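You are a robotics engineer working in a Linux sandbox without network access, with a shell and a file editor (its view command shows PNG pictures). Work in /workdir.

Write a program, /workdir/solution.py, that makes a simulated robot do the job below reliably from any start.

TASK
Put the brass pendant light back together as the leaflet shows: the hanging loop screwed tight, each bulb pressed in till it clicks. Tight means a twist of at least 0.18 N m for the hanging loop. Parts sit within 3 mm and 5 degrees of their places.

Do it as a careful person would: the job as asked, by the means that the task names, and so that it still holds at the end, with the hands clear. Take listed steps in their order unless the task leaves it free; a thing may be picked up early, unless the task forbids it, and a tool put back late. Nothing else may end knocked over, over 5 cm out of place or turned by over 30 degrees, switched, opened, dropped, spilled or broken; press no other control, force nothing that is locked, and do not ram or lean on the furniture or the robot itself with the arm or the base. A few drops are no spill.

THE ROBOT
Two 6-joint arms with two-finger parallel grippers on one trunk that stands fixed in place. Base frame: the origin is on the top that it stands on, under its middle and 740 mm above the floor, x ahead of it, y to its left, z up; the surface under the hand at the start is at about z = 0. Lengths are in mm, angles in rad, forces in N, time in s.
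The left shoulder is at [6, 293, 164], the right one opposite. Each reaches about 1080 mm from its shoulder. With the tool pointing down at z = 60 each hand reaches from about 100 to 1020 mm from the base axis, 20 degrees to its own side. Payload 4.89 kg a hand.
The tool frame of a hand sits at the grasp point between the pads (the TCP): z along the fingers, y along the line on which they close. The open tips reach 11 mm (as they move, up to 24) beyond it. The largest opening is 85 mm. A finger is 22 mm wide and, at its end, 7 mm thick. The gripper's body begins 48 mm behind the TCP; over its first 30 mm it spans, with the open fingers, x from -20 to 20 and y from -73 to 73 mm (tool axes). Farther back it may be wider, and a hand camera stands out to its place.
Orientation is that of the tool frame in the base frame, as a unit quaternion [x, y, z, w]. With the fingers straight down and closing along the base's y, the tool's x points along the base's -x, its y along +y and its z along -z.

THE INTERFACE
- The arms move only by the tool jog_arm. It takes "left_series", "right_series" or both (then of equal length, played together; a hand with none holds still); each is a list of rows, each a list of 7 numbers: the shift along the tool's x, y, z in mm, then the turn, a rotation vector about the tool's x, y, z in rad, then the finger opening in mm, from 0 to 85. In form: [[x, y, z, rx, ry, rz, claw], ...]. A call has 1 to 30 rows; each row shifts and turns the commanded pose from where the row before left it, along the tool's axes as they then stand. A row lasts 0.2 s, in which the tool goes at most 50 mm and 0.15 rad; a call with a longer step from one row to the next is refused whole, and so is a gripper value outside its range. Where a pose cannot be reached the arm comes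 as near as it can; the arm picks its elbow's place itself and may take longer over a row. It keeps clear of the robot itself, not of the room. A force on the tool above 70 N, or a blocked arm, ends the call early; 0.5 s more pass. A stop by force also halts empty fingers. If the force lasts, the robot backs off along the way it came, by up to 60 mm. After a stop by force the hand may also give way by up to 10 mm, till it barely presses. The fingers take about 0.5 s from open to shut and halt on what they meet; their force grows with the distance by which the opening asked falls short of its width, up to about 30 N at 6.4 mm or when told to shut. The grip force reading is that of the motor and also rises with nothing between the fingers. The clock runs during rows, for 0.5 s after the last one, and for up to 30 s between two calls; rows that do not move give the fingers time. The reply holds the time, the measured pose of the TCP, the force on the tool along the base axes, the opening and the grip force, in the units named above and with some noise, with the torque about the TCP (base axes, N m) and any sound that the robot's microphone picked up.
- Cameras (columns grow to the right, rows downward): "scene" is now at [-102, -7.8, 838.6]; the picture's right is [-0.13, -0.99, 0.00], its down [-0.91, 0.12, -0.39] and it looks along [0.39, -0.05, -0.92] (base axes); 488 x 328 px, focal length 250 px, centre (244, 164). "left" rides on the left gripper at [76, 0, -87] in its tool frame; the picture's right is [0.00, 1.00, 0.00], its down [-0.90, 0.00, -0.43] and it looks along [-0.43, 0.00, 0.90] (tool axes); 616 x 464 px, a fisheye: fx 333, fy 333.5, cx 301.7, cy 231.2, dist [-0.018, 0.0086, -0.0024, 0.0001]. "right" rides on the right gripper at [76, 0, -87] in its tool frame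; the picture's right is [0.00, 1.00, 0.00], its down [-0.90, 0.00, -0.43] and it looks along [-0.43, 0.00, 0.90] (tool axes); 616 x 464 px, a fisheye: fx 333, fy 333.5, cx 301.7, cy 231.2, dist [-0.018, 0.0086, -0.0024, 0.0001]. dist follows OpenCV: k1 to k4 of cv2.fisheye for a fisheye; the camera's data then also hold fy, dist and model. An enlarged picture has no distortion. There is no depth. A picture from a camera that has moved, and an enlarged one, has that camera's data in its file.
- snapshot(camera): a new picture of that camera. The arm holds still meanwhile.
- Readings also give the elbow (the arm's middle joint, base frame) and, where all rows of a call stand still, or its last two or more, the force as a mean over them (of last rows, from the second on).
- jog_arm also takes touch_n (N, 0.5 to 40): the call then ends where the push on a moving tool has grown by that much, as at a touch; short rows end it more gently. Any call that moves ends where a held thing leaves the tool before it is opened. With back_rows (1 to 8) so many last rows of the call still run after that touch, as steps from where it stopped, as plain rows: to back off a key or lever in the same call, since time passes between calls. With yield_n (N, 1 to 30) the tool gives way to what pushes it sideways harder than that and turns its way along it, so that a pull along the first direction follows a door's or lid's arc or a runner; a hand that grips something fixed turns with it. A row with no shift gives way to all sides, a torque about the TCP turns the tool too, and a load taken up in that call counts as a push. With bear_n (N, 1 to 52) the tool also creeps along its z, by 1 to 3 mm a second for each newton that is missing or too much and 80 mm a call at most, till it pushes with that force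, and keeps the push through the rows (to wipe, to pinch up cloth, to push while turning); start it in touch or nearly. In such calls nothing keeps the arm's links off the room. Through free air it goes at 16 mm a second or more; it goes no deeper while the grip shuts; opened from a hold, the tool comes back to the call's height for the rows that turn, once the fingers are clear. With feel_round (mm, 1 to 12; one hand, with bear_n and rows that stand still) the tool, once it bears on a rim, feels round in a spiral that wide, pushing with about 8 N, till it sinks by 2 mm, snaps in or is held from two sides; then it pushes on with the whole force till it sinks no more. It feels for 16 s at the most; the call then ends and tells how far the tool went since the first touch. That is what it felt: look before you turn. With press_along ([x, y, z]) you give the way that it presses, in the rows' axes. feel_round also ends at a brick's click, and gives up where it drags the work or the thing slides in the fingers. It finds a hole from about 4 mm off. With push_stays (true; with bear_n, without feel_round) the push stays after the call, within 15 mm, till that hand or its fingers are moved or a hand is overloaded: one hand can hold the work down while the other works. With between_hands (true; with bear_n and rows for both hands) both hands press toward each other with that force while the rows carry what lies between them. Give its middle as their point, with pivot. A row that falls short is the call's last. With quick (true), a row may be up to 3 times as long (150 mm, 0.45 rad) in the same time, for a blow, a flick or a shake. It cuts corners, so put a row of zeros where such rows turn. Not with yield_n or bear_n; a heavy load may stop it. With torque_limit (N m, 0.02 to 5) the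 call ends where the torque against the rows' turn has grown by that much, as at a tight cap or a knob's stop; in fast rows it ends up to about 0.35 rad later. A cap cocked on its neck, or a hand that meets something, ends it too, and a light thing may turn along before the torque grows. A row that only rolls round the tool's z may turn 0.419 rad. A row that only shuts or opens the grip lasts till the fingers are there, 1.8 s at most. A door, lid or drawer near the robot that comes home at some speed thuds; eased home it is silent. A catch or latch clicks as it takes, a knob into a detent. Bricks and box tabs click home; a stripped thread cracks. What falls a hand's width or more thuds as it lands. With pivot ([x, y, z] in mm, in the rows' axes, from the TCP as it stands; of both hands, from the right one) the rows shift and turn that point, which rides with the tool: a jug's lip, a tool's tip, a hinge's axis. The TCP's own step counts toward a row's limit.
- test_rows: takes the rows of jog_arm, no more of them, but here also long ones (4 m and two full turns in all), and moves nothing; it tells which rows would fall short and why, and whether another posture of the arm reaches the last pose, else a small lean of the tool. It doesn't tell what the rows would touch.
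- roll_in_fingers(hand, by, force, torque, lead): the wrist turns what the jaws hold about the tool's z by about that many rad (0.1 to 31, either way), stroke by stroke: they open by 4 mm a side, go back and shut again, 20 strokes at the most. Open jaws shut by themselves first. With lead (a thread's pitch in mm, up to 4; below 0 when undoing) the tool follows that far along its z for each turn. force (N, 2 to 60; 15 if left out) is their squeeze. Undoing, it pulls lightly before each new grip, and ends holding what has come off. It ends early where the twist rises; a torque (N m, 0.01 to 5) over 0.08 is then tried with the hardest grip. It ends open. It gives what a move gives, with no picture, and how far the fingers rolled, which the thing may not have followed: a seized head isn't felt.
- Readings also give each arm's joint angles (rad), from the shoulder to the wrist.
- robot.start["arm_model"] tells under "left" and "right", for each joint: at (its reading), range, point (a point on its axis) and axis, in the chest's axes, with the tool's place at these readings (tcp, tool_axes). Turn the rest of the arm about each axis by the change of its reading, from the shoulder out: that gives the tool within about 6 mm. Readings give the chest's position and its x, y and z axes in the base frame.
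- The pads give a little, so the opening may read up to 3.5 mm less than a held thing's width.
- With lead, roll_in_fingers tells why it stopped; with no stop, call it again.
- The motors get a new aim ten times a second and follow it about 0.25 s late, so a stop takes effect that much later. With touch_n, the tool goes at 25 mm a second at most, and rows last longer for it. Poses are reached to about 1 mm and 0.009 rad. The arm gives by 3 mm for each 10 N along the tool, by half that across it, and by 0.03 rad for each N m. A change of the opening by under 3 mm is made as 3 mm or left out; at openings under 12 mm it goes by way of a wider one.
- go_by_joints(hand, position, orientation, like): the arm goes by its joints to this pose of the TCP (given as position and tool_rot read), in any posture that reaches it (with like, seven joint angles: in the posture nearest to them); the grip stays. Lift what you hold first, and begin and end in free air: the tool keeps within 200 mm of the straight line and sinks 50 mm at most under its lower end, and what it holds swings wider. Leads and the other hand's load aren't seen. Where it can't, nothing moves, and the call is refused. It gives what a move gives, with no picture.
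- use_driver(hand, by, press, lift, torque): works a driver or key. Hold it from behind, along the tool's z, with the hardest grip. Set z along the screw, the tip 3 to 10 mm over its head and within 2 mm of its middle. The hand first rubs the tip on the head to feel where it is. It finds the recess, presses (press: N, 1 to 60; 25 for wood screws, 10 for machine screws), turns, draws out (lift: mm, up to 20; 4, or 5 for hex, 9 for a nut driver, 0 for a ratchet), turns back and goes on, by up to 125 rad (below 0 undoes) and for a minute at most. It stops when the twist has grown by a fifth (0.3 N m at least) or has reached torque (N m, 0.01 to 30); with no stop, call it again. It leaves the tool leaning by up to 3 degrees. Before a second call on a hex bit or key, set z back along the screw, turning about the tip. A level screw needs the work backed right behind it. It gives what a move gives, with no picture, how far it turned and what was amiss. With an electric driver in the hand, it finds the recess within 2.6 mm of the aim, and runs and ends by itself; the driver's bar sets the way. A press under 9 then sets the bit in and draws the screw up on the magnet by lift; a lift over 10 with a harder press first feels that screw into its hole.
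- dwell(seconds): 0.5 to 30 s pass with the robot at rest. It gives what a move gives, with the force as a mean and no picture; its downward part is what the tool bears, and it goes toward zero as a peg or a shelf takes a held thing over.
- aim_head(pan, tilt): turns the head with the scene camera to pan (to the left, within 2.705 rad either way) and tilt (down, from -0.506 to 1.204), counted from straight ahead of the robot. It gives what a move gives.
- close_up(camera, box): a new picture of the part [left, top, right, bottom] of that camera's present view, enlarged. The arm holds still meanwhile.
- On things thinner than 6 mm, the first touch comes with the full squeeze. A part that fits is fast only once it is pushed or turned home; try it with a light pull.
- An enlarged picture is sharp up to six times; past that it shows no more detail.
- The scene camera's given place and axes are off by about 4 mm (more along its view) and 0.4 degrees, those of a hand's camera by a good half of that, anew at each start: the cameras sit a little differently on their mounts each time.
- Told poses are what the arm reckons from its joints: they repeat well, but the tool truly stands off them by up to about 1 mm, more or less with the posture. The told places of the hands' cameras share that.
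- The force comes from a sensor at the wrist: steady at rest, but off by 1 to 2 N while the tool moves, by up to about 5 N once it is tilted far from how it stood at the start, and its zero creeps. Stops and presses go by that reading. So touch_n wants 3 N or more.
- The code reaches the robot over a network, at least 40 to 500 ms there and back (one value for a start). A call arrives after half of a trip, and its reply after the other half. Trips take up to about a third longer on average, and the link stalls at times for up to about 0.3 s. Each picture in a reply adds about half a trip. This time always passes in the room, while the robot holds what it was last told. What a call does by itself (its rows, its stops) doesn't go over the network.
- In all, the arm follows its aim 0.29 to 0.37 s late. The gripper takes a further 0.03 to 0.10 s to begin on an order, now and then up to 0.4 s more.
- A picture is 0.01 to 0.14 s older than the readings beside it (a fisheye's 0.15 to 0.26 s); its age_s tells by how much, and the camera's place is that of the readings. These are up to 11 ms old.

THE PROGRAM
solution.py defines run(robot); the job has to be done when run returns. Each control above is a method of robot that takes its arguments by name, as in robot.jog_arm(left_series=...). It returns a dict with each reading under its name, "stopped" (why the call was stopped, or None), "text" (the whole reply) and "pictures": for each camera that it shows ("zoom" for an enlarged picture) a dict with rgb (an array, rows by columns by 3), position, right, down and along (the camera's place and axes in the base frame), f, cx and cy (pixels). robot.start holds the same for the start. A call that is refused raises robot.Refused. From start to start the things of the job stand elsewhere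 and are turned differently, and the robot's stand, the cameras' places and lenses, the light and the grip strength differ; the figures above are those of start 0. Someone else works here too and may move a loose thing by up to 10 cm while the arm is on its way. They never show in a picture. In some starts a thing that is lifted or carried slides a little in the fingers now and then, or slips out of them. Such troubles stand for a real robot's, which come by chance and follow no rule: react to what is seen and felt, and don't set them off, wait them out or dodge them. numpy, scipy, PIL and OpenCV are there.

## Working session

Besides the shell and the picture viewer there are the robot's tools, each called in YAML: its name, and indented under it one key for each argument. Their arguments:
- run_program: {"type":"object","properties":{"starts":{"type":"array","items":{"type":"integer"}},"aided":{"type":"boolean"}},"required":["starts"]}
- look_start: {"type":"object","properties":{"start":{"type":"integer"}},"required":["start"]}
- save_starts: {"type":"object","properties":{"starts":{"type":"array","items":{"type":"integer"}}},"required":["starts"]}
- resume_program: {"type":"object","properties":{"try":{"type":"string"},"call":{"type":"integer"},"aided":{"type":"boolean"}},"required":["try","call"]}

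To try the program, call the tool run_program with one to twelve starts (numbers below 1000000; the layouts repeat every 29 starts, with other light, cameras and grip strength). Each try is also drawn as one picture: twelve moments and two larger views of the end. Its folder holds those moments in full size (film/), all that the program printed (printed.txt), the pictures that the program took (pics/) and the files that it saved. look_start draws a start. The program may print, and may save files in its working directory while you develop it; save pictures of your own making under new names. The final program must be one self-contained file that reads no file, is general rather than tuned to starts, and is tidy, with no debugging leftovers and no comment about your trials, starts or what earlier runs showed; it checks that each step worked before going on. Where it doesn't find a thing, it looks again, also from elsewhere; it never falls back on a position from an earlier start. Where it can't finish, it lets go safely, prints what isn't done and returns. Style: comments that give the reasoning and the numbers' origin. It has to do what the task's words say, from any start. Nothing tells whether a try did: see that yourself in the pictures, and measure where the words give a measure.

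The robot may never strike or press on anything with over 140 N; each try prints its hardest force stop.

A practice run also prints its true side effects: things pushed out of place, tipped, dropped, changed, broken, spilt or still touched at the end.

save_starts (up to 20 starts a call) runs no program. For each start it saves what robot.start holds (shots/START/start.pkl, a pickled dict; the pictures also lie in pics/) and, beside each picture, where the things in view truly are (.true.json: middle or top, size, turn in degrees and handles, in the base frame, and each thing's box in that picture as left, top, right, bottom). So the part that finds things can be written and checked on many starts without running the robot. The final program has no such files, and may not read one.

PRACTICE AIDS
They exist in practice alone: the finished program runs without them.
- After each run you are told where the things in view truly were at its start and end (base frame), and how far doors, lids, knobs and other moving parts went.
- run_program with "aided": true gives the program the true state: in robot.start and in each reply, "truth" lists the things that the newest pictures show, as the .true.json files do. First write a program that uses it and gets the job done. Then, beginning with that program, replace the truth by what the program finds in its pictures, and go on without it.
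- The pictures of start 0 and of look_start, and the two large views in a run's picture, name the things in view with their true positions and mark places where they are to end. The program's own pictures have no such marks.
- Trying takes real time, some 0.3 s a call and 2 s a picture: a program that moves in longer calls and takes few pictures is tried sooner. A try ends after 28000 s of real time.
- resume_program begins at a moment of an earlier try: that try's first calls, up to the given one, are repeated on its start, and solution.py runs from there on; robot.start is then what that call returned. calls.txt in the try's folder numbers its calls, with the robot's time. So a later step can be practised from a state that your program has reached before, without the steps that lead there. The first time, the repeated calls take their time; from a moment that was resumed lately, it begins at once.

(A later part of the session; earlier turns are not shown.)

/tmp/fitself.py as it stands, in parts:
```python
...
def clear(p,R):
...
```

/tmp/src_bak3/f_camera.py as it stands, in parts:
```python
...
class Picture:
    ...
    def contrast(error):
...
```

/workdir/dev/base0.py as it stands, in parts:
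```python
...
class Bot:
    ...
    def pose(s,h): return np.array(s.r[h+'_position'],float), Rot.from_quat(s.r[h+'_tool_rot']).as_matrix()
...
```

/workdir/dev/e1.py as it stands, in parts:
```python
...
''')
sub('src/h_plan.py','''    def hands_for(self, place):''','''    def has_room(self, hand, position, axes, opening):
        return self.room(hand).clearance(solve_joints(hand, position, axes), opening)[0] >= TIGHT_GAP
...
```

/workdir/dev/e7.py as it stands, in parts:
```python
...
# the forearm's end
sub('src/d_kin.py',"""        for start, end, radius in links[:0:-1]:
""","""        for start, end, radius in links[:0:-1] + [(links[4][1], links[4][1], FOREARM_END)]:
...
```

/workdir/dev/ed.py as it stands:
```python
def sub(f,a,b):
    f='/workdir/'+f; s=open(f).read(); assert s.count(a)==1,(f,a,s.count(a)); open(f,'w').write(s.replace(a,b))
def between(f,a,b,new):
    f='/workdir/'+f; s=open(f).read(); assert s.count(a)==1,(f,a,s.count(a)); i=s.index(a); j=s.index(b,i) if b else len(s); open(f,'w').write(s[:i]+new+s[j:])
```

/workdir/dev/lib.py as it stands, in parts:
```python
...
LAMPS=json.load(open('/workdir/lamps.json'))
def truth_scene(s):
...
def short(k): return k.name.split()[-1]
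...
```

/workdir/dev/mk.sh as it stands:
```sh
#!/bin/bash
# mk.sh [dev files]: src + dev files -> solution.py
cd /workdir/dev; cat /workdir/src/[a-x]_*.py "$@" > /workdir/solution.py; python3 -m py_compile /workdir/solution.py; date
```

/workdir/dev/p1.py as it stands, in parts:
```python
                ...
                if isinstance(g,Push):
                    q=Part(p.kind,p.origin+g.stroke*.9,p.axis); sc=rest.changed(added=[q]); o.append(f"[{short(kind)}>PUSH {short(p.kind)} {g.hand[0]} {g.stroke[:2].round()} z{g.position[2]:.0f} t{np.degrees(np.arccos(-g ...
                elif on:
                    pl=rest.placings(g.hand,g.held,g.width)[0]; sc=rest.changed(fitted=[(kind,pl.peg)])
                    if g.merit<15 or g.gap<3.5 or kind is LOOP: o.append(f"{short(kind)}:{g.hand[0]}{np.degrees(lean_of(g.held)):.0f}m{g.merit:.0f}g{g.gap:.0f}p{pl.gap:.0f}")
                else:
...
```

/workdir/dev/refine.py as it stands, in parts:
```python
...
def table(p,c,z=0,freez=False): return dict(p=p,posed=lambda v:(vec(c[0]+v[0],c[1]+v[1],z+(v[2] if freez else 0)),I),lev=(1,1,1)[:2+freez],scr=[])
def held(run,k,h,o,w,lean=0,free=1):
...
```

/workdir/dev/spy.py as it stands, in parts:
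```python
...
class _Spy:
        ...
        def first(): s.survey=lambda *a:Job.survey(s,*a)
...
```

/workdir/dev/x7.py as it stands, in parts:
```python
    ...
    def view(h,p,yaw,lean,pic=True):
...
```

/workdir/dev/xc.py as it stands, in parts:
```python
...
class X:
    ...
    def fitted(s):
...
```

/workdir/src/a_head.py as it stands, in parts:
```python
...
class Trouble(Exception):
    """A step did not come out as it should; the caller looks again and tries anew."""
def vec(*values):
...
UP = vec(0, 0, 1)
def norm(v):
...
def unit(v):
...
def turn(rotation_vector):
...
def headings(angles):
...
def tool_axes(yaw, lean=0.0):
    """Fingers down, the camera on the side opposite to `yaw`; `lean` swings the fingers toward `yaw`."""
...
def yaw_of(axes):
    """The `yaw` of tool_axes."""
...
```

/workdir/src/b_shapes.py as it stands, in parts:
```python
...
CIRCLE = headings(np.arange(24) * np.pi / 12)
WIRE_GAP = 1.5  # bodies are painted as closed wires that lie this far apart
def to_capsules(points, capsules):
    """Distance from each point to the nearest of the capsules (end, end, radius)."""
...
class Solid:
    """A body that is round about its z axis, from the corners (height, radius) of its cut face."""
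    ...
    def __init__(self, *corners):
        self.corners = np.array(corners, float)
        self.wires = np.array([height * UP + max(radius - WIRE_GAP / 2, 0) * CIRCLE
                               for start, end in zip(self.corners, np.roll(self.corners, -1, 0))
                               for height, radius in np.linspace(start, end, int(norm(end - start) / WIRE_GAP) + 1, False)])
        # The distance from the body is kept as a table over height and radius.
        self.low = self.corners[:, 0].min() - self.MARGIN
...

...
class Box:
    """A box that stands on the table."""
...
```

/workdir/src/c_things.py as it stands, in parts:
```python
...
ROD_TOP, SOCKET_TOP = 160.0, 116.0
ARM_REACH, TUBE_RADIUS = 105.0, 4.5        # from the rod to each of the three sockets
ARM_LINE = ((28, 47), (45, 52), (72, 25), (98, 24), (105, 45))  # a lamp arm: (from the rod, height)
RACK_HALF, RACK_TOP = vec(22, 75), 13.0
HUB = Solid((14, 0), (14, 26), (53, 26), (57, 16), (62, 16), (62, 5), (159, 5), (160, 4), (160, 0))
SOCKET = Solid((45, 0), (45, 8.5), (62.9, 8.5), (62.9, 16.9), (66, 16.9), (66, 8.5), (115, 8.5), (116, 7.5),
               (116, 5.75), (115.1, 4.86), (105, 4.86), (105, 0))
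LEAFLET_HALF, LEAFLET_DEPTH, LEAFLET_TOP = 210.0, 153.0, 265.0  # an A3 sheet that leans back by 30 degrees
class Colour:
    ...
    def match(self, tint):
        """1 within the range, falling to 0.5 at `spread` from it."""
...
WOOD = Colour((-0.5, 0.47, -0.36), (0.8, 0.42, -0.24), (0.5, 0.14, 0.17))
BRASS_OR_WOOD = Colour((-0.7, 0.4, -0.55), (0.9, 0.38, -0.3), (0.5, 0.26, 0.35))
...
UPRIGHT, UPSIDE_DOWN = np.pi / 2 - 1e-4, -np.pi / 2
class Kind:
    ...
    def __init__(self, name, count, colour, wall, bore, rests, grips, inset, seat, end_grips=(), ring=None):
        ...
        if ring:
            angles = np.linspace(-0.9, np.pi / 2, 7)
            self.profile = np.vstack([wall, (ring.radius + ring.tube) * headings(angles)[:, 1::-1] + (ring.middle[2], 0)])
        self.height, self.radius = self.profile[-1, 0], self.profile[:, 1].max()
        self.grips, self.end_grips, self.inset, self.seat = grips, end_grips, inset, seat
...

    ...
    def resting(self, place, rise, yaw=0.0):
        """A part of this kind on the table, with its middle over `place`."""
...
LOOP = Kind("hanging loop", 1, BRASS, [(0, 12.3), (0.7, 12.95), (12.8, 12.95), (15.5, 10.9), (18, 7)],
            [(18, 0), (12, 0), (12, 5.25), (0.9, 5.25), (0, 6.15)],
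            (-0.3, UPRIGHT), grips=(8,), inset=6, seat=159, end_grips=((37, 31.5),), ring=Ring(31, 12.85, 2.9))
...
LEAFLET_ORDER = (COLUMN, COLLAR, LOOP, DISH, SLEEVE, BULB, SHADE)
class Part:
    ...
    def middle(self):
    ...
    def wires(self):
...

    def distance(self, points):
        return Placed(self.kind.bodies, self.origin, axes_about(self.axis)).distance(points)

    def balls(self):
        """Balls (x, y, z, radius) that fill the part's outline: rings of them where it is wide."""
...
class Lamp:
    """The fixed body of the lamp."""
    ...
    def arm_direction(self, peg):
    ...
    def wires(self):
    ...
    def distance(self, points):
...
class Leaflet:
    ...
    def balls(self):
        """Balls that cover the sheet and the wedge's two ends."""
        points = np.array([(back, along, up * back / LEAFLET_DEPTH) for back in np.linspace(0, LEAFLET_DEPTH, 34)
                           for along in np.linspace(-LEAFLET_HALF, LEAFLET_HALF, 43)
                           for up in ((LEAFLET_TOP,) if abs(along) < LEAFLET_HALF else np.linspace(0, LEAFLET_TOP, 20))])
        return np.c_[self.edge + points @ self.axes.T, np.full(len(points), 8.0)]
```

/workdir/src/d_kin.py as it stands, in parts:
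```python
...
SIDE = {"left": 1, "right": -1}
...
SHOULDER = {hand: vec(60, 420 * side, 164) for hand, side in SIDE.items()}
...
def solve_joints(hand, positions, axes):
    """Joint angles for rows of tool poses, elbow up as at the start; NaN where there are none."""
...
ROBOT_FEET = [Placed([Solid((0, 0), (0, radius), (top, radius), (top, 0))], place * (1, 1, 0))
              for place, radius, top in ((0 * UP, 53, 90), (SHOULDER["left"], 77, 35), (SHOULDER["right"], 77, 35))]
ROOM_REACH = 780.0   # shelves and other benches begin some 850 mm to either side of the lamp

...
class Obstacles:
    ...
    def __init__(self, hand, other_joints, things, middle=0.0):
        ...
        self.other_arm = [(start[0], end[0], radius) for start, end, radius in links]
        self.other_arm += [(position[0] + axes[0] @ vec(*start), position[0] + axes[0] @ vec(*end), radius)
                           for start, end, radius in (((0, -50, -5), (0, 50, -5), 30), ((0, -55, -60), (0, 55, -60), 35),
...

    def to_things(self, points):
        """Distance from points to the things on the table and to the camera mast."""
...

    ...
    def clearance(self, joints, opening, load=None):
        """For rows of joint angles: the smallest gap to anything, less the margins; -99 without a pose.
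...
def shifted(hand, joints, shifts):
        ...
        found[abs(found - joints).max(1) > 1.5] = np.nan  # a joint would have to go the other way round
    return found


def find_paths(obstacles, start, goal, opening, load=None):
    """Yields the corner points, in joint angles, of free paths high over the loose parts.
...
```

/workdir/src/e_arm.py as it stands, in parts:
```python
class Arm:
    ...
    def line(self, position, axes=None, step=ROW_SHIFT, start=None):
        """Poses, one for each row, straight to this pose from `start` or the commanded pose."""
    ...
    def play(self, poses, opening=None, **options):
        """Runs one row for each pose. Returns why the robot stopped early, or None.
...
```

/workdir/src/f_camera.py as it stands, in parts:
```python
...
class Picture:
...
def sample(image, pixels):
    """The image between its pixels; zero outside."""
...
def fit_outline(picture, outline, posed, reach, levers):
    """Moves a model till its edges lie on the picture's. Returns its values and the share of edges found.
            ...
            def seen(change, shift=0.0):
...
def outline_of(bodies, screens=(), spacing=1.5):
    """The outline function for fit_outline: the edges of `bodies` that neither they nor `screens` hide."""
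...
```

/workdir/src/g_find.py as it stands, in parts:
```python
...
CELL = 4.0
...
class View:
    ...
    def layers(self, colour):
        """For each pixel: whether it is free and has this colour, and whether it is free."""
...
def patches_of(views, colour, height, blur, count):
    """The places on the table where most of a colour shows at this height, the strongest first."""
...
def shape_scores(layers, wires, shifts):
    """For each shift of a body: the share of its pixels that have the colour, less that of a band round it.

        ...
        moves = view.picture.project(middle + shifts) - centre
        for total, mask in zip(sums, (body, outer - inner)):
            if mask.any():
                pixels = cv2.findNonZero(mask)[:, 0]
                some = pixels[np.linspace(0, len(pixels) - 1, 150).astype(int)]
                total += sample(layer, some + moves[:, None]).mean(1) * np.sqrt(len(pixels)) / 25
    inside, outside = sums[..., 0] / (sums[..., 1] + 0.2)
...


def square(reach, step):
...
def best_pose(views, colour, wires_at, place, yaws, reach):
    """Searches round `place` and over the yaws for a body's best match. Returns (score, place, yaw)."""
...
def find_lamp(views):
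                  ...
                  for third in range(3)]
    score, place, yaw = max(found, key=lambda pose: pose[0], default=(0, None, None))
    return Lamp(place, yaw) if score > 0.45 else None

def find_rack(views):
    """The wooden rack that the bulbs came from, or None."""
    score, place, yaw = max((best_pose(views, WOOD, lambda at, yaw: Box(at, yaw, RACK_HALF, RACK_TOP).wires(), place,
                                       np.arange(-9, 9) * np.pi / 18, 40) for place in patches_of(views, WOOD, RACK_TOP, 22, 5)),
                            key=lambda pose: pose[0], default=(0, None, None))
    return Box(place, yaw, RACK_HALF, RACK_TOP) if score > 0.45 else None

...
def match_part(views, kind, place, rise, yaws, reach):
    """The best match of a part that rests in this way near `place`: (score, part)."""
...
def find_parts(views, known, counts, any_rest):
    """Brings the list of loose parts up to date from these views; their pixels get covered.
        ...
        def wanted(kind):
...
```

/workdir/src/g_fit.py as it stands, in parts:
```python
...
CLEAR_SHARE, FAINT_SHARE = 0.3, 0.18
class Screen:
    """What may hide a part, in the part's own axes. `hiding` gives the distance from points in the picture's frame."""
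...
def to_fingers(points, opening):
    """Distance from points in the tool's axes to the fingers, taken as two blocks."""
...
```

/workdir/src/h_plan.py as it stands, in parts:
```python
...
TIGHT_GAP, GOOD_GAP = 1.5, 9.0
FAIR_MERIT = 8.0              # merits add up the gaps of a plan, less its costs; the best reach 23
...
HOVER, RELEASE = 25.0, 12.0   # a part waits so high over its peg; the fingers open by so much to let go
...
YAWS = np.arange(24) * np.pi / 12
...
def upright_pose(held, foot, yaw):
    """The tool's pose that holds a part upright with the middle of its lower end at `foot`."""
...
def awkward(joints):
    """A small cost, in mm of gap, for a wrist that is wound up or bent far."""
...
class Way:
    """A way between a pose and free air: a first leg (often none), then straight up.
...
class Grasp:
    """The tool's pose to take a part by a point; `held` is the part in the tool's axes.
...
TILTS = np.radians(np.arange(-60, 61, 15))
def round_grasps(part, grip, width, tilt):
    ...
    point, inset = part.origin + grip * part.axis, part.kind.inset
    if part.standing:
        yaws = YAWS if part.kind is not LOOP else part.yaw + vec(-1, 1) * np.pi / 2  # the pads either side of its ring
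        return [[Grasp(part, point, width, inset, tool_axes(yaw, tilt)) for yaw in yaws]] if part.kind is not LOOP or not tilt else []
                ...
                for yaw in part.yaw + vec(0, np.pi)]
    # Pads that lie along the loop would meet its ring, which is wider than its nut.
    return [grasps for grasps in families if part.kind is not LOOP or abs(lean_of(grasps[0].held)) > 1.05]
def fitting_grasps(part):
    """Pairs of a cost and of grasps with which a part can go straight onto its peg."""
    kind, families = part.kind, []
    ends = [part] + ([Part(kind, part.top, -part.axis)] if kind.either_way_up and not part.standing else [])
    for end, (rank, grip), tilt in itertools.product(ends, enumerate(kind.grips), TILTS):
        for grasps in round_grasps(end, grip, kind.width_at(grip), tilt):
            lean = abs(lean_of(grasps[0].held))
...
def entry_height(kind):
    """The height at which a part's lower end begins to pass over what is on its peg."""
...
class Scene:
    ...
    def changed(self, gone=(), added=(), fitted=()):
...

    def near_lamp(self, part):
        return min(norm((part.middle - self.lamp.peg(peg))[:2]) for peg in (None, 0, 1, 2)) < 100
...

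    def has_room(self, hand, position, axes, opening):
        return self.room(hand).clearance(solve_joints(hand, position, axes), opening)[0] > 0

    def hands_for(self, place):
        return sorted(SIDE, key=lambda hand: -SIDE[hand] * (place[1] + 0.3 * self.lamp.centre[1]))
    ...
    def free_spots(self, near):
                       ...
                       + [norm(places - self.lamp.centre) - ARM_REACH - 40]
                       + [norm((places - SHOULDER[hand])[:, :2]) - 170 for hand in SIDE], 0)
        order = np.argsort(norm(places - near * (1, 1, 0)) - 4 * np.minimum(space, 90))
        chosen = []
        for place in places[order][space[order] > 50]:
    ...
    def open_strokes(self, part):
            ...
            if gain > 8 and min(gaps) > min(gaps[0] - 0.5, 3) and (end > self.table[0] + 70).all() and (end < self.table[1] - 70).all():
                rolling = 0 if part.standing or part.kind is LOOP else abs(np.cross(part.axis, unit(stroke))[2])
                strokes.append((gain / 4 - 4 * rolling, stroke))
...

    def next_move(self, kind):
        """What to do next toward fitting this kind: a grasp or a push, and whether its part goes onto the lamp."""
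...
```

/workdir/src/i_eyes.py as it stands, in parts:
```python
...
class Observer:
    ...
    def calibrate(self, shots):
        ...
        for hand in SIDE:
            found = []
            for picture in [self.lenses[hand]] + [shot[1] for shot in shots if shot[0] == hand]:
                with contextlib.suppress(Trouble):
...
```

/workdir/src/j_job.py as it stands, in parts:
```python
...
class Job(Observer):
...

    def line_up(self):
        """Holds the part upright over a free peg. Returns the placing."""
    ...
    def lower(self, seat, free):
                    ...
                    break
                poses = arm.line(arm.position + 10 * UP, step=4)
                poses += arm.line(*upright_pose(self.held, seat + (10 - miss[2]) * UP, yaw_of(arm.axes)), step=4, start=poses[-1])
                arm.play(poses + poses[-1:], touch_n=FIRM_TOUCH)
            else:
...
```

```bash
cd /workdir/dev; python3 - <<'E'
from ed import *
f='src/h_plan.py'
between(f,'''    def next_move(self, kind):''',None,'''    def way_out_for(self, part):
        """A grasp or a push that brings a part to a better place, or None."""
        return self.shifting_grasp(part) or self.best_push(part)

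    def clearing_move(self, part):
        """A move that gets a part out of its corner, or first takes away the neighbour that hinders that; or None."""
        def away(other):
            return other.distance(part.middle[None])[0]

        move = self.way_out_for(part)
        for other in sorted((other for other in self.loose if other is not part and away(other) < 90), key=away):
            rest = self.changed(gone=[other])
            if not move and (rest.will_do(part) or rest.way_out_for(part)):
                move = self.way_out_for(other)
        return move

    def next_move(self, kind):
        """What to do next toward fitting this kind: a grasp or a push, and whether its part goes onto the lamp."""
        # What lies close to the lamp gets harder to reach with each part that is fitted, so it is moved early.
        for part in self.loose:
            if part.kind is not kind and not part.ready and self.near_lamp(part):
                part.ready = self.will_do(part)
                move = None if part.ready else self.clearing_move(part)
                if move:
                    return move, False
        parts = [part for part in self.loose if part.kind is kind]
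        if not parts:
            raise Trouble(f"no {kind.name} was found")
        grasps = [grasp for grasp in map(self.direct_grasp, parts) if grasp]
        if grasps:
            best = max(grasps, key=lambda grasp: grasp.merit + 5 * self.near_lamp(grasp.part))
            detour = self.shifting_grasp(best.part) if best.merit < FAIR_MERIT else None
            return (detour, False) if detour and detour.merit > best.merit else (best, True)
        # It may also take more than one neighbour to make room.
        neighbours = [other for other in self.loose
                      if other not in parts and min(other.distance(part.middle[None])[0] for part in parts) < 80]
        for plan, some in ((self.clearing_move, parts), (self.way_out_for, neighbours)):
            for move in filter(None, map(plan, some)):
                return move, False
        self.failed.clear()  # what has failed once is worth another try now
        raise Trouble(f"no way was found to take the {kind.name}")


''')
sub(f,'''                       + [norm((places - SHOULDER[hand])[:, :2]) - 170 for hand in SIDE], 0)
''','''                       + [norm((places - SHOULDER[hand])[:, :2]) - 170 for hand in SIDE]
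                       + [norm(places - part.middle) - 100 for part in self.loose if self.near_lamp(part)], 0)
''')
sub(f,'''    kind, families = part.kind, []
    for tilt in TILTS:
        cost = 3 * abs(tilt)
''','''    kind, families = part.kind, []
    for tilt in np.linspace(TILTS[0], TILTS[-1], 2 * len(TILTS) - 1):
        cost = 3 * abs(tilt)
''')
sub('src/g_find.py','''        for total, mask in zip(sums, (body, outer - inner)):
            if mask.any():
                pixels = cv2.findNonZero(mask)[:, 0]
                some = pixels[np.linspace(0, len(pixels) - 1, 150).astype(int)]
                total += sample''','''        for i, mask in enumerate((body, outer - inner)):
            if mask.any():
                pixels = cv2.findNonZero(mask)[:, 0]
                some = pixels[np.linspace(0, len(pixels) - 1, 150).astype(int)]
                sums[i] += sample''')
E
cat > q5.py <<'E'
from lib import *
import collections
G=collections.defaultdict(list); R=collections.defaultdict(list)
for s in range(29):
    sc=truth_scene(s)
    for i,p in enumerate(sc.loose):
        w=p.wires().reshape(-1,3)[::5]
        G['lamp'].append(sc.lamp.distance(w).min()); G['rack'].append(sc.rack.distance(w).min()); G['leaf'].append(sc.leaflet.distance(w).min())
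        G['part'].append(min(o.distance(w).min() for o in sc.loose if o is not p))
        G['feet'].append(min(o.distance(w).min() for o in ROBOT_FEET))
        R[i,short(p.kind)].append((p.middle-sc.lamp.centre)[:2])
for k,v in G.items(): print(k,np.sort(v)[[0,1,2,4,8,16,32]].round())
for k,v in R.items(): print(k,np.mean(v,0).round(),np.std(v,0).round(),np.min(v,0),np.max(v,0))
print(sorted(set(map(tuple,LAMPS.values()))))
print([(sc.leaflet.edge-sc.lamp.centre)[:2].round().tolist() for sc in map(truth_scene,range(0,29,3))])
E
python3 q5.py; python3 p1.py 26 2>&1 | tail -1
```

```text
lamp [-7.  1.  1.  2.  2.  8. 16.]
rack [17. 21. 22. 24. 33. 45. 57.]
leaf [18. 18. 20. 24. 28. 33. 52.]
part [18. 19. 26. 27. 28. 31. 34.]
feet [24. 29. 30. 38. 41. 54. 66.]
(0, 'dish') [-22. 140.] [ 94. 146.] [-171. -110.] [220. 500.]
(1, 'sleeve') [ 43. 128.] [126. 160.] [-243. -143.] [188. 465.]
(2, 'shade') [  90. -171.] [114. 119.] [-146. -414.] [299.  27.]
(3, 'dish') [-31. 167.] [124. 136.] [-273.  -80.] [180. 436.]
(4, 'sleeve') [ 20. 188.] [119. 149.] [-265.  -73.] [276. 435.]
(5, 'shade') [ 108. -189.] [109. 137.] [-125. -451.] [306.  78.]
(6, 'dish') [-37. 279.] [101. 134.] [-267.   -8.] [128. 443.]
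(7, 'sleeve') [-19. 230.] [ 93. 141.] [-181.  -88.] [156. 455.]
(8, 'shade') [ 130. -236.] [122. 118.] [-148. -431.] [344.  68.]
(9, 'column') [25. 76.] [116. 153.] [-182. -157.] [224. 403.]
(10, 'collar') [ 22. 209.] [126. 110.] [-299.   29.] [225. 400.]
(11, 'bulb') [ -22. -139.] [125. 167.] [-264. -442.] [182. 148.]
(12, 'bulb') [   0. -180.] [166. 112.] [-217. -388.] [300. 154.]
(13, 'bulb') [  34. -222.] [143. 126.] [-275. -471.] [344.  10.]
(14, 'loop') [   7. -166.] [158. 117.] [-289. -431.] [290.  22.]
(13, 'loop') [  78. -166.] [  4. 205.] [  74. -371.] [83. 39.]
(14, 'bulb') [-251. -222.] [26. 84.] [-277. -307.] [-225. -138.]
[(200.0, -30.0), (200.0, 20.0), (250.0, -80.0), (250.0, -30.0), (300.0, -130.0), (300.0, -30.0), (300.0, 20.0), (300.0, 70.0), (300.0, 120.0)]
[[198.0, 236.0], [200.0, 332.0], [202.0, 300.0], [167.0, 345.0], [162.0, 355.0], [184.0, 274.0], [179.0, 328.0], [148.0, 343.0], [202.0, 300.0], [193.0, 298.0]]
26 [column>bulb r w19 t11 g2.2 by297] loop:r77m19g7p7 45s
```

```bash
cd /workdir/dev; cat >> lib.py <<'E'
def random_scene(n):
    rng=np.random.default_rng(n); base=[truth_scene(s) for s in range(29)]; sc=truth_scene(int(rng.integers(29))); sc.loose=[]
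    pool={k:[(p.middle-b.lamp.centre) for b in base for p in b.loose if p.kind is k] for k in LEAFLET_ORDER}
    for k in LEAFLET_ORDER[::-1]:
        for _ in range(k.count):
            while True:
                at=sc.lamp.centre+pool[k][rng.integers(len(pool[k]))]+rng.normal(0,18,3)
                p=k.resting(at,k.rests[0],rng.uniform(-np.pi,np.pi)); w=p.wires().reshape(-1,3)[::5]
                if sc.lamp.distance(w).min()>1 and min(t.distance(w).min() for t in [sc.rack,sc.leaflet,*sc.loose])>18 and min(t.distance(w).min() for t in ROBOT_FEET)>24 and (at[:2]>sc.table[0]+50).all() and (at[:2]<sc.table[1]-50).all(): break
            sc.loose.append(p)
    return sc
E
sed -e 's/sc=truth_scene(s)/sc=truth_scene(s) if s<1000 else random_scene(s)/; s/np.arccos(-g.axes\[2,2\])/np.arccos(min(1,-g.axes[2,2]))/g; s/ or kind is LOOP: o.append/: o.append/; s/g.merit<15 or g.gap<3.5/g.merit<9 or g.gap<2/' -i p1.py
(python3 p1.py $(seq 1000 1039) > /tmp/r1 2>&1 &) ; (python3 p1.py $(seq 1040 1079) > /tmp/r2 2>&1 &) ; ./mk.sh; cd ..; awk 'length>128 {print FILENAME":"FNR": "$0}' src/*.py
```

```text
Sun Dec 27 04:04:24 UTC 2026
src/c_things.py:178:         lines = [[self.centre + reach * self.arm_direction(peg) + height * UP for reach, height in ARM_LINE] for peg in range(3)]
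src/c_things.py:183:                          + [np.linspace(start, end, 20)[:, None] + (radius - 1) * CIRCLE for start, end, radius in self.tubes()])
src/c_things.py:189:         found[near] = np.min([HUB.distance(points - self.centre), self.plate.distance(points), to_capsules(points, self.tubes())]
src/g_find.py:140:         _, place, yaw = best_pose(views, BRASS_OR_WOOD, lambda at, yaw: Lamp(at, yaw).wires(), place, np.arange(-6, 6) * np.pi / 18, 20)
src/g_find.py:141:         found += [best_pose(views, BRASS_OR_WOOD, lambda at, yaw: Lamp(at, yaw).wires(), place, [yaw + third * 2 * np.pi / 3], 3)
src/g_find.py:150:                                        np.arange(-9, 9) * np.pi / 18, 40) for place in patches_of(views, WOOD, RACK_TOP, 22, 5)),
src/g_find.py:221:                       for place in patches_of(views, kind.colour, kind.resting(UP, rise).middle[2], kind.radius / 2, wanted(kind) + 3)]
src/g_find.py:225:                 alike = sorted((other for other in unseen if other.kind is part.kind), key=lambda other: norm(other.middle - part.middle))
src/g_fit.py:87:     values, share = fit_outline(picture, outline, lambda v: (part.origin + v[0] * aside + (v[1] + 5) * UP, frame), (3, 10), (1, 1))
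src/h_plan.py:115:         return [[Grasp(part, point, width, inset, tool_axes(yaw, tilt)) for yaw in yaws]] if part.kind is not LOOP or not tilt else []
src/h_plan.py:116:     families = [[Grasp(part, point, width, inset, turn(roll * part.axis) @ tool_axes(yaw, tilt)) for roll in (0, -0.15, 0.15, -0.3, 0.3)]
src/h_plan.py:324:         options = [(cost + 2 * rank, hand, grasps) for rank, hand in enumerate(self.hands_over(part)) for cost, grasps in families]
src/h_plan.py:337:         for (_, grasps), hand in itertools.product(sorted(fitting_grasps(part), key=lambda pair: pair[0]), self.hands_for(part.middle)):
src/h_plan.py:349:         places = places[(places[:, 0] > 150) & ((places[:, :2] > self.table[0] + 90) & (places[:, :2] < self.table[1] - 90)).all(1)]
src/h_plan.py:429:             if gain > 8 and min(gaps) > min(gaps[0] - 0.5, 3) and (end > self.table[0] + 70).all() and (end < self.table[1] - 70).all():
src/i_eyes.py:188:         whole, seen = (len(outline_of(part.kind.bodies, screens)(eye)[0]) for screens in ([], [Screen(hiding, part.origin, frame)]))
src/i_eyes.py:208:         found, share = max((fit_resting(picture, guess, self.hiding(hand, part), reach) for guess in guesses), key=lambda pair: pair[1])
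src/j_job.py:187:             elif self.look_in_hand() < 3 and self.scene.has_room(hand, *upright_pose(self.held, seated, placing.yaw), self.grasp.width):
src/j_job.py:221:                 poses += arm.line(*upright_pose(self.held, seat + (10 - miss[2]) * UP, yaw_of(arm.axes)), step=4, start=poses[-1])
src/j_job.py:253:             if arm.has_clicked() or arm.read("contact_force")[2] > HARDEST_PUSH or arm.play(arm.line(arm.position - 1.5 * UP) * 3):
src/j_job.py:388:         return kind.count - sum(other is kind and part.ready for (other, _), part in self.scene.fitted.items()) if self.scene else kind.count
```

```bash
cd /workdir; awk 'length>120 && length<=128 {print FILENAME":"FNR": "$0}' src/*.py | sed 's/^src\///'
```

```text
b_shapes.py:30:                                for height, radius in np.linspace(start, end, int(norm(end - start) / WIRE_GAP) + 1, False)])
b_shapes.py:53:                 facing = [n[0] * (camera[2] - height) + n[1] * (away * np.cos(angles) - radius) for n in (before, normal)]
c_things.py:64:             self.profile = np.vstack([wall, (ring.radius + ring.tube) * headings(angles)[:, 1::-1] + (ring.middle[2], 0)])
c_things.py:93:             [(14.2, 26.85), (5.45, 25.35), (4.1, 8.95), (0, 8.95)], (UPRIGHT, 0, UPSIDE_DOWN), grips=(8,), inset=6, seat=66)
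c_things.py:97:             [(0, 3.4), (1, 4.4), (9.5, 4.4), (9.55, 6.55), (13.1, 6.55), (20.1, 9.55), (33.2, 9.55), (44.4, 5.1), (47.3, 0.1)],
c_things.py:182:         return np.vstack([self.centre + HUB.wires, self.plate.wires()] + [self.peg(peg) + SOCKET.wires for peg in range(3)]
c_things.py:187:         near = (norm(points[:, :2] - self.centre[:2]) < ARM_REACH + 17 + Solid.MARGIN) & (points[:, 2] < ROD_TOP + Solid.MARGIN)
c_things.py:195:     """The leaflet on its stand, a wedge: `edge` is the middle of its lower edge, from where it leans back along `yaw`."""
c_things.py:209:                            for up in ((LEAFLET_TOP,) if abs(along) < LEAFLET_HALF else np.linspace(0, LEAFLET_TOP, 20))])
d_kin.py:132:                            for start, end, radius in (((0, -50, -5), (0, 50, -5), 30), ((0, -55, -60), (0, 55, -60), 35),
f_camera.py:162:     # First the shift at which the edges have most contrast. Only the strips' ends hold it lengthwise, so they count double.
f_camera.py:170:         fall = -gaussian_filter1d(sample(grey, pixels[:, None] + offsets[:, None] * normals[:, None]), 4, axis=1, order=1)
f_camera.py:172:         weight = np.maximum(fall - 0.5 * fall.max(1, keepdims=True), 0) * (abs(offsets - offsets[fall.argmax(1), None]) < 2)
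g_find.py:6: TABLE_GRID = np.stack(np.meshgrid(np.arange(-220, 800, CELL), np.arange(-820, 820, CELL), [0.0], indexing="ij"), -1)[:, :, 0]
g_find.py:98:         inner, outer = (cv2.dilate(body, np.ones((2 * reach + 1,) * 2, np.uint8)) for reach in (1, int(2.5 + 3 * scale)))
g_find.py:161:         return low + [up * slope + vec(0, side * (LEAFLET_HALF - inset), 0) for side in (-1, 1) for up in range(20, 170, 20)]
g_find.py:181:     score, place, yaw = best_pose(views, kind.colour, lambda at, yaw: kind.resting(at, rise, yaw).wires(), place, yaws, reach)
g_find.py:187:     scores, sight = shape_scores([(view, view.layers(part.kind.colour)) for view in views], part.wires(), square(3, 1.5))
g_fit.py:27:     values, share = fit_outline(picture, outline_of([body], spacing=1.0), lambda v: (foot + (*v, 0), np.eye(3)), (7, 7), (1, 1))
g_fit.py:42:     values, share = fit_outline(picture, outline, posed, vec(reach, reach, reach / lever)[:count], (1, 1, lever)[:count])
g_fit.py:64:         outline = outline_of(kind.bodies, [Screen(lambda points: to_fingers(points, opening), held.origin + guess, frame)])
g_fit.py:65:         values, share = fit_outline(picture, outline, posed, reach, (1, 1, 1, max(kind.radius, kind.height / 3))[:len(reach)])
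h_plan.py:90:         spin = turn((self.part.yaw - before.yaw) * UP) if not self.part.standing or self.part.kind is LOOP else np.eye(3)
h_plan.py:237:         """For rows of joint angles: whether an attempt has failed with the arm standing so, whatever the hand's roll."""
h_plan.py:290:                 grasp.merit = min(gaps[i], GOOD_GAP) + min(grasp.gap, 5) - costs[i] - 2 * bool(norm(grasp.way_out.corners[0]))
h_plan.py:426:             gaps = [(things.to_things(balls[:, :3] + share * stroke) - balls[:, 3]).min() for share in np.linspace(0, 1, 10)]
i_eyes.py:135:         scene.loose = find_parts(views, scene.loose, {kind: len(scene.open_pegs(kind)) for kind in LEAFLET_ORDER}, any_rest)
i_eyes.py:169:         values = least_squares(lambda v: np.ravel([Lamp(v, v[2]).peg(peg) - found for (_, peg), found in self.pegs.items()]),
i_eyes.py:207:         """Corrects a loose part's pose to the best of some guesses, from an enlarged picture. Returns whether it was seen."""
i_eyes.py:229:             near = [other for other in self.scene.loose if other is not part and other.distance(part.middle[None])[0] < 65]
i_eyes.py:248:             score, found = match_part([view], part.kind, part.middle, part.rise, part.yaw + np.arange(16) * np.pi / 8, 8)
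j_job.py:76:             part.origin = part.origin + unit(push.stroke) * max((arm.position - push.position) @ unit(push.stroke) - 4, 0)
j_job.py:183:             hover, seated = (self.peg(hand, placing.peg) + height * UP for height in (entry_height(kind) + HOVER, kind.seat))
j_job.py:197:         """Lowers the part till its lower end meets its seat. Where it meets the peg's end instead, it feels for the hole.
j_job.py:218:                 if not self.scene.has_room(arm.hand, *upright_pose(self.held, seat, yaw_of(arm.axes)), self.grasp.width):
j_job.py:265:         """Brings the part in the fingers straight down to its seat. Returns it, marked ready if it was felt to be home."""
j_job.py:333:         for hand, axes in sorted(options, key=lambda o: np.nan_to_num(awkward(solve_joints(o[0], place, o[1]))[0], nan=99)):
j_job.py:371:             found = self.scene.missing(kind) and (part if kind is LOOP else self.find_on_peg(hand, part, CLEAR_SHARE - 0.05))
j_job.py:417:                 self.arm.play(self.arm.line(self.arm.position - (self.foot()[2] + 20) * UP, step=5), touch_n=LIGHT_TOUCH)
```

```bash
cd /workdir/dev; cat > e2.py <<'E'
from ed import *
f='src/b_shapes.py'
sub(f,'''        self.wires = np.array([height * UP + max(radius - WIRE_GAP / 2, 0) * CIRCLE
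                               for start, end in zip(self.corners, np.roll(self.corners, -1, 0))
                               for height, radius in np.linspace(start, end, int(norm(end - start) / WIRE_GAP) + 1, False)])
''','''        rings = np.vstack([np.linspace(start, end, int(norm(end - start) / WIRE_GAP) + 1, endpoint=False)
                           for start, end in zip(self.corners, np.roll(self.corners, -1, 0))])
        self.wires = np.array([height * UP + max(radius - WIRE_GAP / 2, 0) * CIRCLE for height, radius in rings])
''')
sub(f,'''(away * np.cos(angles) - radius) for n in (before, normal)]''','''(away * np.cos(angles) - radius)
                          for n in (before, normal)]''')
f='src/c_things.py'
sub(f,'''            angles = np.linspace(-0.9, np.pi / 2, 7)
            self.profile = np.vstack([wall, (ring.radius + ring.tube) * headings(angles)[:, 1::-1] + (ring.middle[2], 0)])
''','''            arc = (ring.radius + ring.tube) * headings(np.linspace(-0.9, np.pi / 2, 7))[:, 1::-1]
            self.profile = np.vstack([wall, arc + (ring.middle[2], 0)])
''')
sub(f,'''(UPRIGHT, 0, UPSIDE_DOWN), grips=(8,), inset=6, seat=66)''','''(UPRIGHT, 0, UPSIDE_DOWN),
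            grips=(8,), inset=6, seat=66)''')
sub(f,'''(33.2, 9.55), (44.4, 5.1), (47.3, 0.1)],''','''(33.2, 9.55), (44.4, 5.1),
             (47.3, 0.1)],''')
sub(f,'''        lines = [[self.centre + reach * self.arm_direction(peg) + height * UP for reach, height in ARM_LINE] for peg in range(3)]
''','''        lines = [[self.centre + reach * self.arm_direction(peg) + height * UP for reach, height in ARM_LINE]
                 for peg in range(3)]
''')
between(f,'''        return np.vstack([self.centre + HUB.wires''','''    def distance(self, points):
        found = np.full''','''        sockets = [self.peg(peg) + SOCKET.wires for peg in range(3)]
        tubes = [np.linspace(start, end, 20)[:, None] + (radius - 1) * CIRCLE for start, end, radius in self.tubes()]
        return np.vstack([self.centre + HUB.wires, self.plate.wires(), *sockets, *tubes])

''')
between(f,'''        near = (norm(points[:, :2] - self.centre''','''        return found


class Leaflet''','''        near = norm(points[:, :2] - self.centre[:2]) < ARM_REACH + 17 + Solid.MARGIN
        near &= points[:, 2] < ROD_TOP + Solid.MARGIN
        points = points[near]
        sockets = [SOCKET.distance(points - self.peg(peg)) for peg in range(3)]
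        found[near] = np.min([HUB.distance(points - self.centre), self.plate.distance(points),
                              to_capsules(points, self.tubes()), *sockets], 0)
''')
sub(f,'''"""The leaflet on its stand, a wedge: `edge` is the middle of its lower edge, from where it leans back along `yaw`."""''','''"""The leaflet on its stand, a wedge. It leans back along `yaw` from `edge`, the middle of its lower edge."""''')
between(f,'''        points = np.array([(back, along, up * back''','''        return np.c_[self.edge''','''        points = np.array([(back, along, share * LEAFLET_TOP * back / LEAFLET_DEPTH)
                           for back in np.linspace(0, LEAFLET_DEPTH, 34)
                           for along in np.linspace(-LEAFLET_HALF, LEAFLET_HALF, 43)
                           for share in ((1,) if abs(along) < LEAFLET_HALF else np.linspace(0, 1, 20))])
''')
f='src/d_kin.py'
between(f,'''        self.other_arm += [(position[0]''','''    def to_things''','''        self.other_arm += [(position[0] + axes[0] @ start, position[0] + axes[0] @ end, radius)
                           for start, end, radius in HAND_CAPSULES]

''')
sub(f,'''ROOM_REACH = ''','''HAND_CAPSULES = [(vec(0, -50, -5), vec(0, 50, -5), 30), (vec(0, -55, -60), vec(0, 55, -60), 35),
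                 (vec(-40, 0, -100), vec(82, 0, -100), 26)]  # the idle hand, roughly, in its tool's axes
ROOM_REACH = ''')
f='src/f_camera.py'
sub(f,'''    # First the shift at which the edges have most contrast. Only the strips' ends hold it lengthwise, so they count double.
''','''    # First the shift at which the edges have most contrast.
    # Only the strips' ends hold it lengthwise, so they count double.
''')
sub(f,'''        fall = -gaussian_filter1d(sample(grey, pixels[:, None] + offsets[:, None] * normals[:, None]), 4, axis=1, order=1)
''','''        profiles = sample(grey, pixels[:, None] + offsets[:, None] * normals[:, None])
        fall = -gaussian_filter1d(profiles, 4, axis=1, order=1)
''')
sub(f,'''        weight = np.maximum(fall - 0.5 * fall.max(1, keepdims=True), 0) * (abs(offsets - offsets[fall.argmax(1), None]) < 2)
''','''        at_peak = abs(offsets - offsets[fall.argmax(1), None]) < 2
        weight = np.maximum(fall - 0.5 * fall.max(1, keepdims=True), 0) * at_peak
''')
f='src/g_find.py'
sub(f,'''TABLE_GRID = np.stack(np.meshgrid(np.arange(-220, 800, CELL), np.arange(-820, 820, CELL), [0.0], indexing="ij"), -1)[:, :, 0]
''','''TABLE_GRID = np.array([[(x, y, 0) for y in np.arange(-820, 820, CELL)] for x in np.arange(-220, 800, CELL)])
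''')
sub(f,'''        inner, outer = (cv2.dilate(body, np.ones((2 * reach + 1,) * 2, np.uint8)) for reach in (1, int(2.5 + 3 * scale)))
''','''        inner, outer = (cv2.dilate(body, np.ones((2 * reach + 1,) * 2, np.uint8))
                        for reach in (1, int(2.5 + 3 * scale)))
''')
between(f,'''    found = []
    for place in patches_of(views, BRASS_OR_WOOD''','''    score, place, yaw = max(found''','''    def match(place, yaws, reach):
        return best_pose(views, BRASS_OR_WOOD, lambda at, yaw: Lamp(at, yaw).wires(), place, yaws, reach)

    found = []
    for place in patches_of(views, BRASS_OR_WOOD, 30, 28, 2):
        _, place, yaw = match(place, np.arange(-6, 6) * np.pi / 18, 20)
        found += [match(place, [yaw + third * 2 * np.pi / 3], 3) for third in range(3)]
''')
between(f,'''    score, place, yaw = max((best_pose(views, WOOD''','''    return Box(place''','''    found = [best_pose(views, WOOD, lambda at, yaw: Box(at, yaw, RACK_HALF, RACK_TOP).wires(), place,
                       np.arange(-9, 9) * np.pi / 18, 40) for place in patches_of(views, WOOD, RACK_TOP, 22, 5)]
    score, place, yaw = max(found, key=lambda pose: pose[0], default=(0, None, None))
''')
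sub(f,'''(LEAFLET_HALF - inset), 0) for side in (-1, 1) for up''','''(LEAFLET_HALF - inset), 0)
                      for side in (-1, 1) for up''')
sub(f,'''lambda at, yaw: kind.resting(at, rise, yaw).wires(), place, yaws, reach)''','''lambda at, yaw: kind.resting(at, rise, yaw).wires(),
                                  place, yaws, reach)''')
sub(f,'''    scores, sight = shape_scores([(view, view.layers(part.kind.colour)) for view in views], part.wires(), square(3, 1.5))
''','''    layers = [(view, view.layers(part.kind.colour)) for view in views]
    scores, sight = shape_scores(layers, part.wires(), square(3, 1.5))
''')
sub(f,'''kind.resting(UP, rise).middle[2], kind.radius / 2, wanted(kind) + 3)]''','''kind.resting(UP, rise).middle[2],
                                              kind.radius / 2, wanted(kind) + 3)]''')
sub(f,'''if other.kind is part.kind), key=lambda''','''if other.kind is part.kind),
                               key=lambda''')
f='src/g_fit.py'
sub(f,'''    values, share = fit_outline(picture, outline_of([body], spacing=1.0), lambda v''','''    outline = outline_of([body], spacing=1.0)
    values, share = fit_outline(picture, outline, lambda v''')
sub(f,'''    values, share = fit_outline(picture, outline, posed, vec(reach, reach, reach / lever)[:count], (1, 1, lever)[:count])
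''','''    levers = vec(1, 1, lever)[:count]
    values, share = fit_outline(picture, outline, posed, reach / levers, levers)
''')
sub(f,'''        outline = outline_of(kind.bodies, [Screen(lambda points: to_fingers(points, opening), held.origin + guess, frame)])
        values, share = fit_outline(picture, outline, posed, reach, (1, 1, 1, max(kind.radius, kind.height / 3))[:len(reach)])
''','''        fingers = Screen(lambda points: to_fingers(points, opening), held.origin + guess, frame)
        levers = (1, 1, 1, max(kind.radius, kind.height / 3))[:len(reach)]
        values, share = fit_outline(picture, outline_of(kind.bodies, [fingers]), posed, reach, levers)
''')
sub(f,'''(v[1] + 5) * UP, frame), (3, 10), (1, 1))''','''(v[1] + 5) * UP, frame),
                                (3, 10), (1, 1))''')
f='src/h_plan.py'
sub(f,'''        spin = turn((self.part.yaw - before.yaw) * UP) if not self.part.standing or self.part.kind is LOOP else np.eye(3)
''','''        has_yaw = not self.part.standing or self.part.kind is LOOP
        spin = turn(has_yaw * (self.part.yaw - before.yaw) * UP)
''')
between(f,'''    if part.standing:
        yaws = YAWS if''','''    # Pads that lie along''','''    if part.standing and part.kind is LOOP:  # only from straight above, with the pads either side of its ring
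        yaws = part.yaw + vec(-1, 1) * np.pi / 2
        return [] if tilt else [[Grasp(part, point, width, inset, tool_axes(yaw)) for yaw in yaws]]
    if part.standing:
        return [[Grasp(part, point, width, inset, tool_axes(yaw, tilt)) for yaw in YAWS]]
    families = [[Grasp(part, point, width, inset, turn(roll * part.axis) @ tool_axes(yaw, tilt))
                 for roll in (0, -0.15, 0.15, -0.3, 0.3)] for yaw in part.yaw + vec(0, np.pi)]
''')
sub(f,'''whether an attempt has failed with the arm standing so, whatever the hand's roll."""''','''whether an attempt has failed with the arm so, whatever the hand's roll."""''')
sub(f,'''                grasp.merit = min(gaps[i], GOOD_GAP) + min(grasp.gap, 5) - costs[i] - 2 * bool(norm(grasp.way_out.corners[0]))
''','''                sideways = norm(grasp.way_out.corners[0]) > 0
                grasp.merit = min(gaps[i], GOOD_GAP) + min(grasp.gap, 5) - costs[i] - 2 * sideways
''')
sub(f,'''enumerate(self.hands_over(part)) for cost, grasps in families]''','''enumerate(self.hands_over(part))
                   for cost, grasps in families]''')
sub(f,'''        for (_, grasps), hand in itertools.product(sorted(fitting_grasps(part), key=lambda pair: pair[0]), self.hands_for(part.middle)):
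''','''        families = sorted(fitting_grasps(part), key=lambda pair: pair[0])
        for (_, grasps), hand in itertools.product(families, self.hands_for(part.middle)):
''')
sub(f,'''(places[:, 0] > 150) & ((places[:, :2] > self.table[0] + 90) & (places[:, :2] < self.table[1] - 90)).all(1)]''','''(places[:, 0] > 150) & self.on_table(places, 90)]''')
sub(f,'''    def near_lamp(self, part):''','''    def on_table(self, places, margin):
        return ((places[..., :2] > self.table[0] + margin) & (places[..., :2] < self.table[1] - margin)).all(-1)

    def near_lamp(self, part):''')
between(f,'''            gaps = [(things.to_things(balls''','''                rolling = ''','''            gaps = [(things.to_things(balls[:, :3] + shift) - balls[:, 3]).min()
                    for shift in np.linspace(0 * UP, stroke, 10)]
            gain = space(part.middle + stroke) - space(part.middle)
            # It may touch its neighbour where it lies; then it shall come no nearer.
            if gain > 8 and min(gaps) > min(gaps[0] - 0.5, 3) and self.on_table(part.middle + stroke, 70):
''')
f='src/i_eyes.py'
sub(f,'''        scene.loose = find_parts(views, scene.loose, {kind: len(scene.open_pegs(kind)) for kind in LEAFLET_ORDER}, any_rest)
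''','''        counts = {kind: len(scene.open_pegs(kind)) for kind in LEAFLET_ORDER}
        scene.loose = find_parts(views, scene.loose, counts, any_rest)
''')
sub(f,'''        values = least_squares(lambda v: np.ravel([Lamp(v, v[2]).peg(peg) - found for (_, peg), found in self.pegs.items()]),
                               [*lamp.centre[:2], lamp.yaw], loss="soft_l1").x
''','''
        def misfit(values):
            return np.ravel([Lamp(values, values[2]).peg(peg) - found for (_, peg), found in self.pegs.items()])

        values = least_squares(misfit, [*lamp.centre[:2], lamp.yaw], loss="soft_l1").x
''')
sub(f,'''(eye)[0]) for screens in''','''(eye)[0])
                       for screens in''')
sub(f,'''"""Corrects a loose part's pose to the best of some guesses, from an enlarged picture. Returns whether it was seen."""''','''"""Corrects a loose part's pose from an enlarged picture and some guesses. Returns whether it was seen."""''')
sub(f,'''for guess in guesses), key=lambda pair''','''for guess in guesses),
                           key=lambda pair''')
sub(f,'''            near = [other for other in self.scene.loose if other is not part and other.distance(part.middle[None])[0] < 65]
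''','''            near = self.scene.neighbours(part, 65)
''')
sub(f,'''            score, found = match_part([view], part.kind, part.middle, part.rise, part.yaw + np.arange(16) * np.pi / 8, 8)
''','''            yaws = part.yaw + np.arange(16) * np.pi / 8
            score, found = match_part([view], part.kind, part.middle, part.rise, yaws, 8)
''')
f='src/h_plan.py'
sub(f,'''    def near_lamp(self, part):''','''    def neighbours(self, part, reach):
        """The other loose parts that come so close to this one's middle, the nearest first."""
        away = {other: other.distance(part.middle[None])[0] for other in self.loose if other is not part}
        return sorted((other for other in away if away[other] < reach), key=away.get)

    def near_lamp(self, part):''')
sub(f,'''        def away(other):
            return other.distance(part.middle[None])[0]

        move = self.way_out_for(part)
        for other in sorted((other for other in self.loose if other is not part and away(other) < 90), key=away):
''','''        move = self.way_out_for(part)
        for other in self.neighbours(part, 90):
''')
sub(f,'''        neighbours = [other for other in self.loose
                      if other not in parts and min(other.distance(part.middle[None])[0] for part in parts) < 80]
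''','''        neighbours = [other for part in parts for other in self.neighbours(part, 80) if other not in parts]
''')
f='src/j_job.py'
sub(f,'''            part.origin = part.origin + unit(push.stroke) * max((arm.position - push.position) @ unit(push.stroke) - 4, 0)
''','''            along = unit(push.stroke)
            part.origin = part.origin + along * max((arm.position - push.position) @ along - 4, 0)
''')
sub(f,'''            hover, seated = (self.peg(hand, placing.peg) + height * UP for height in (entry_height(kind) + HOVER, kind.seat))
''','''            hover, seated = self.peg(hand, placing.peg) + np.outer((entry_height(kind) + HOVER, kind.seat), UP)
''')
sub(f,'''self.scene.has_room(hand, *upright_pose(self.held, seated, placing.yaw), self.grasp.width):''','''self.has_room(seated, placing.yaw):''')
sub(f,'''self.scene.has_room(arm.hand, *upright_pose(self.held, seat, yaw_of(arm.axes)), self.grasp.width):''','''self.has_room(seat, yaw_of(arm.axes)):''')
sub('src/h_plan.py','''    def has_room(self, hand, position, axes, opening):
        return self.room(hand).clearance(solve_joints(hand, position, axes), opening)[0] > 0

''','')
sub(f,'''    def line_up(self):''','''    def has_room(self, seat, yaw):
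        """Whether the arm is still free at the seat. A swing in the fingers by 3 degrees moves the wrist by 13 mm."""
        joints = solve_joints(self.grasp.hand, *upright_pose(self.held, seat, yaw))
        return self.scene.room(self.grasp.hand).clearance(joints, self.grasp.width)[0] > 0

    def line_up(self):''')
sub(f,'''                poses = arm.line(arm.position + 10 * UP, step=4)
                poses += arm.line(*upright_pose(self.held, seat + (10 - miss[2]) * UP, yaw_of(arm.axes)), step=4, start=poses[-1])
''','''                above = upright_pose(self.held, seat + (10 - miss[2]) * UP, yaw_of(arm.axes))
                poses = arm.line(arm.position + 10 * UP, step=4)
                poses += arm.line(*above, step=4, start=poses[-1])
''')
sub(f,'''"""Lowers the part till its lower end meets its seat. Where it meets the peg's end instead, it feels for the hole.''','''"""Lowers the part till its lower end meets its seat. Where it meets the peg instead, it feels for the hole.''')
sub(f,'''> HARDEST_PUSH or arm.play(''','''> HARDEST_PUSH \\
                    or arm.play(''')
sub(f,'''"""Brings the part in the fingers straight down to its seat. Returns it, marked ready if it was felt to be home."""''','''"""Brings the part in the fingers straight down to its seat. Returns it, ready if it was felt to be home."""''')
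sub(f,'''        for hand, axes in sorted(options, key=lambda o: np.nan_to_num(awkward(solve_joints(o[0], place, o[1]))[0], nan=99)):
''','''        costs = [awkward(solve_joints(hand, place, axes))[0] for hand, axes in options]
        for hand, axes in (options[i] for i in np.argsort(costs)):
''')
sub(f,'''            found = self.scene.missing(kind) and (part if kind is LOOP else self.find_on_peg(hand, part, CLEAR_SHARE - 0.05))
            if found:
                self.scene.fitted[kind, peg] = found
''','''            if self.scene.missing(kind):
                found = part if kind is LOOP else self.find_on_peg(hand, part, CLEAR_SHARE - 0.05)
                if found:
                    self.scene.fitted[kind, peg] = found
''')
sub(f,'''        return kind.count - sum(other is kind and part.ready for (other, _), part in self.scene.fitted.items()) if self.scene else kind.count
''','''        fitted = self.scene.fitted.values() if self.scene else ()
        return kind.count - sum(part.kind is kind and part.ready for part in fitted)
''')
sub(f,'''                self.arm.play(self.arm.line(self.arm.position - (self.foot()[2] + 20) * UP, step=5), touch_n=LIGHT_TOUCH)
                self.let_go(Way(self.room(self.grasp.hand), *self.arm.measured, self.grasp.opening), self.grasp.opening)
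''','''                arm, opening = self.arm, self.grasp.opening
                arm.play(arm.line(arm.position - (self.foot()[2] + 20) * UP, step=5), touch_n=LIGHT_TOUCH)
                self.let_go(Way(self.room(arm.hand), *arm.measured, opening), opening)
''')
E
python3 e2.py && ./mk.sh && awk 'length>120 {print FILENAME":"FNR": "$0}' ../src/*.py; cat /tmp/r1 /tmp/r2 | cut -c1-250
```

```text
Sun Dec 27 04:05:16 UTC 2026
1000 [column>collar l w36 t45 g2.9 by299] 46s
1040 [column>shade l w58 t0 g6.8 by143] 43s
```

```bash
cd /workdir/dev; python3 - <<'E'
from ed import *
sub('src/h_plan.py','np.linspace(TILTS[0], TILTS[-1], 2 * len(TILTS) - 1)','np.radians(np.arange(-60, 61, 7.5))')
E
./mk.sh spy.py; cp -r ../src /tmp/src_bak7
```

```text
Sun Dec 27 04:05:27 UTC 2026
```

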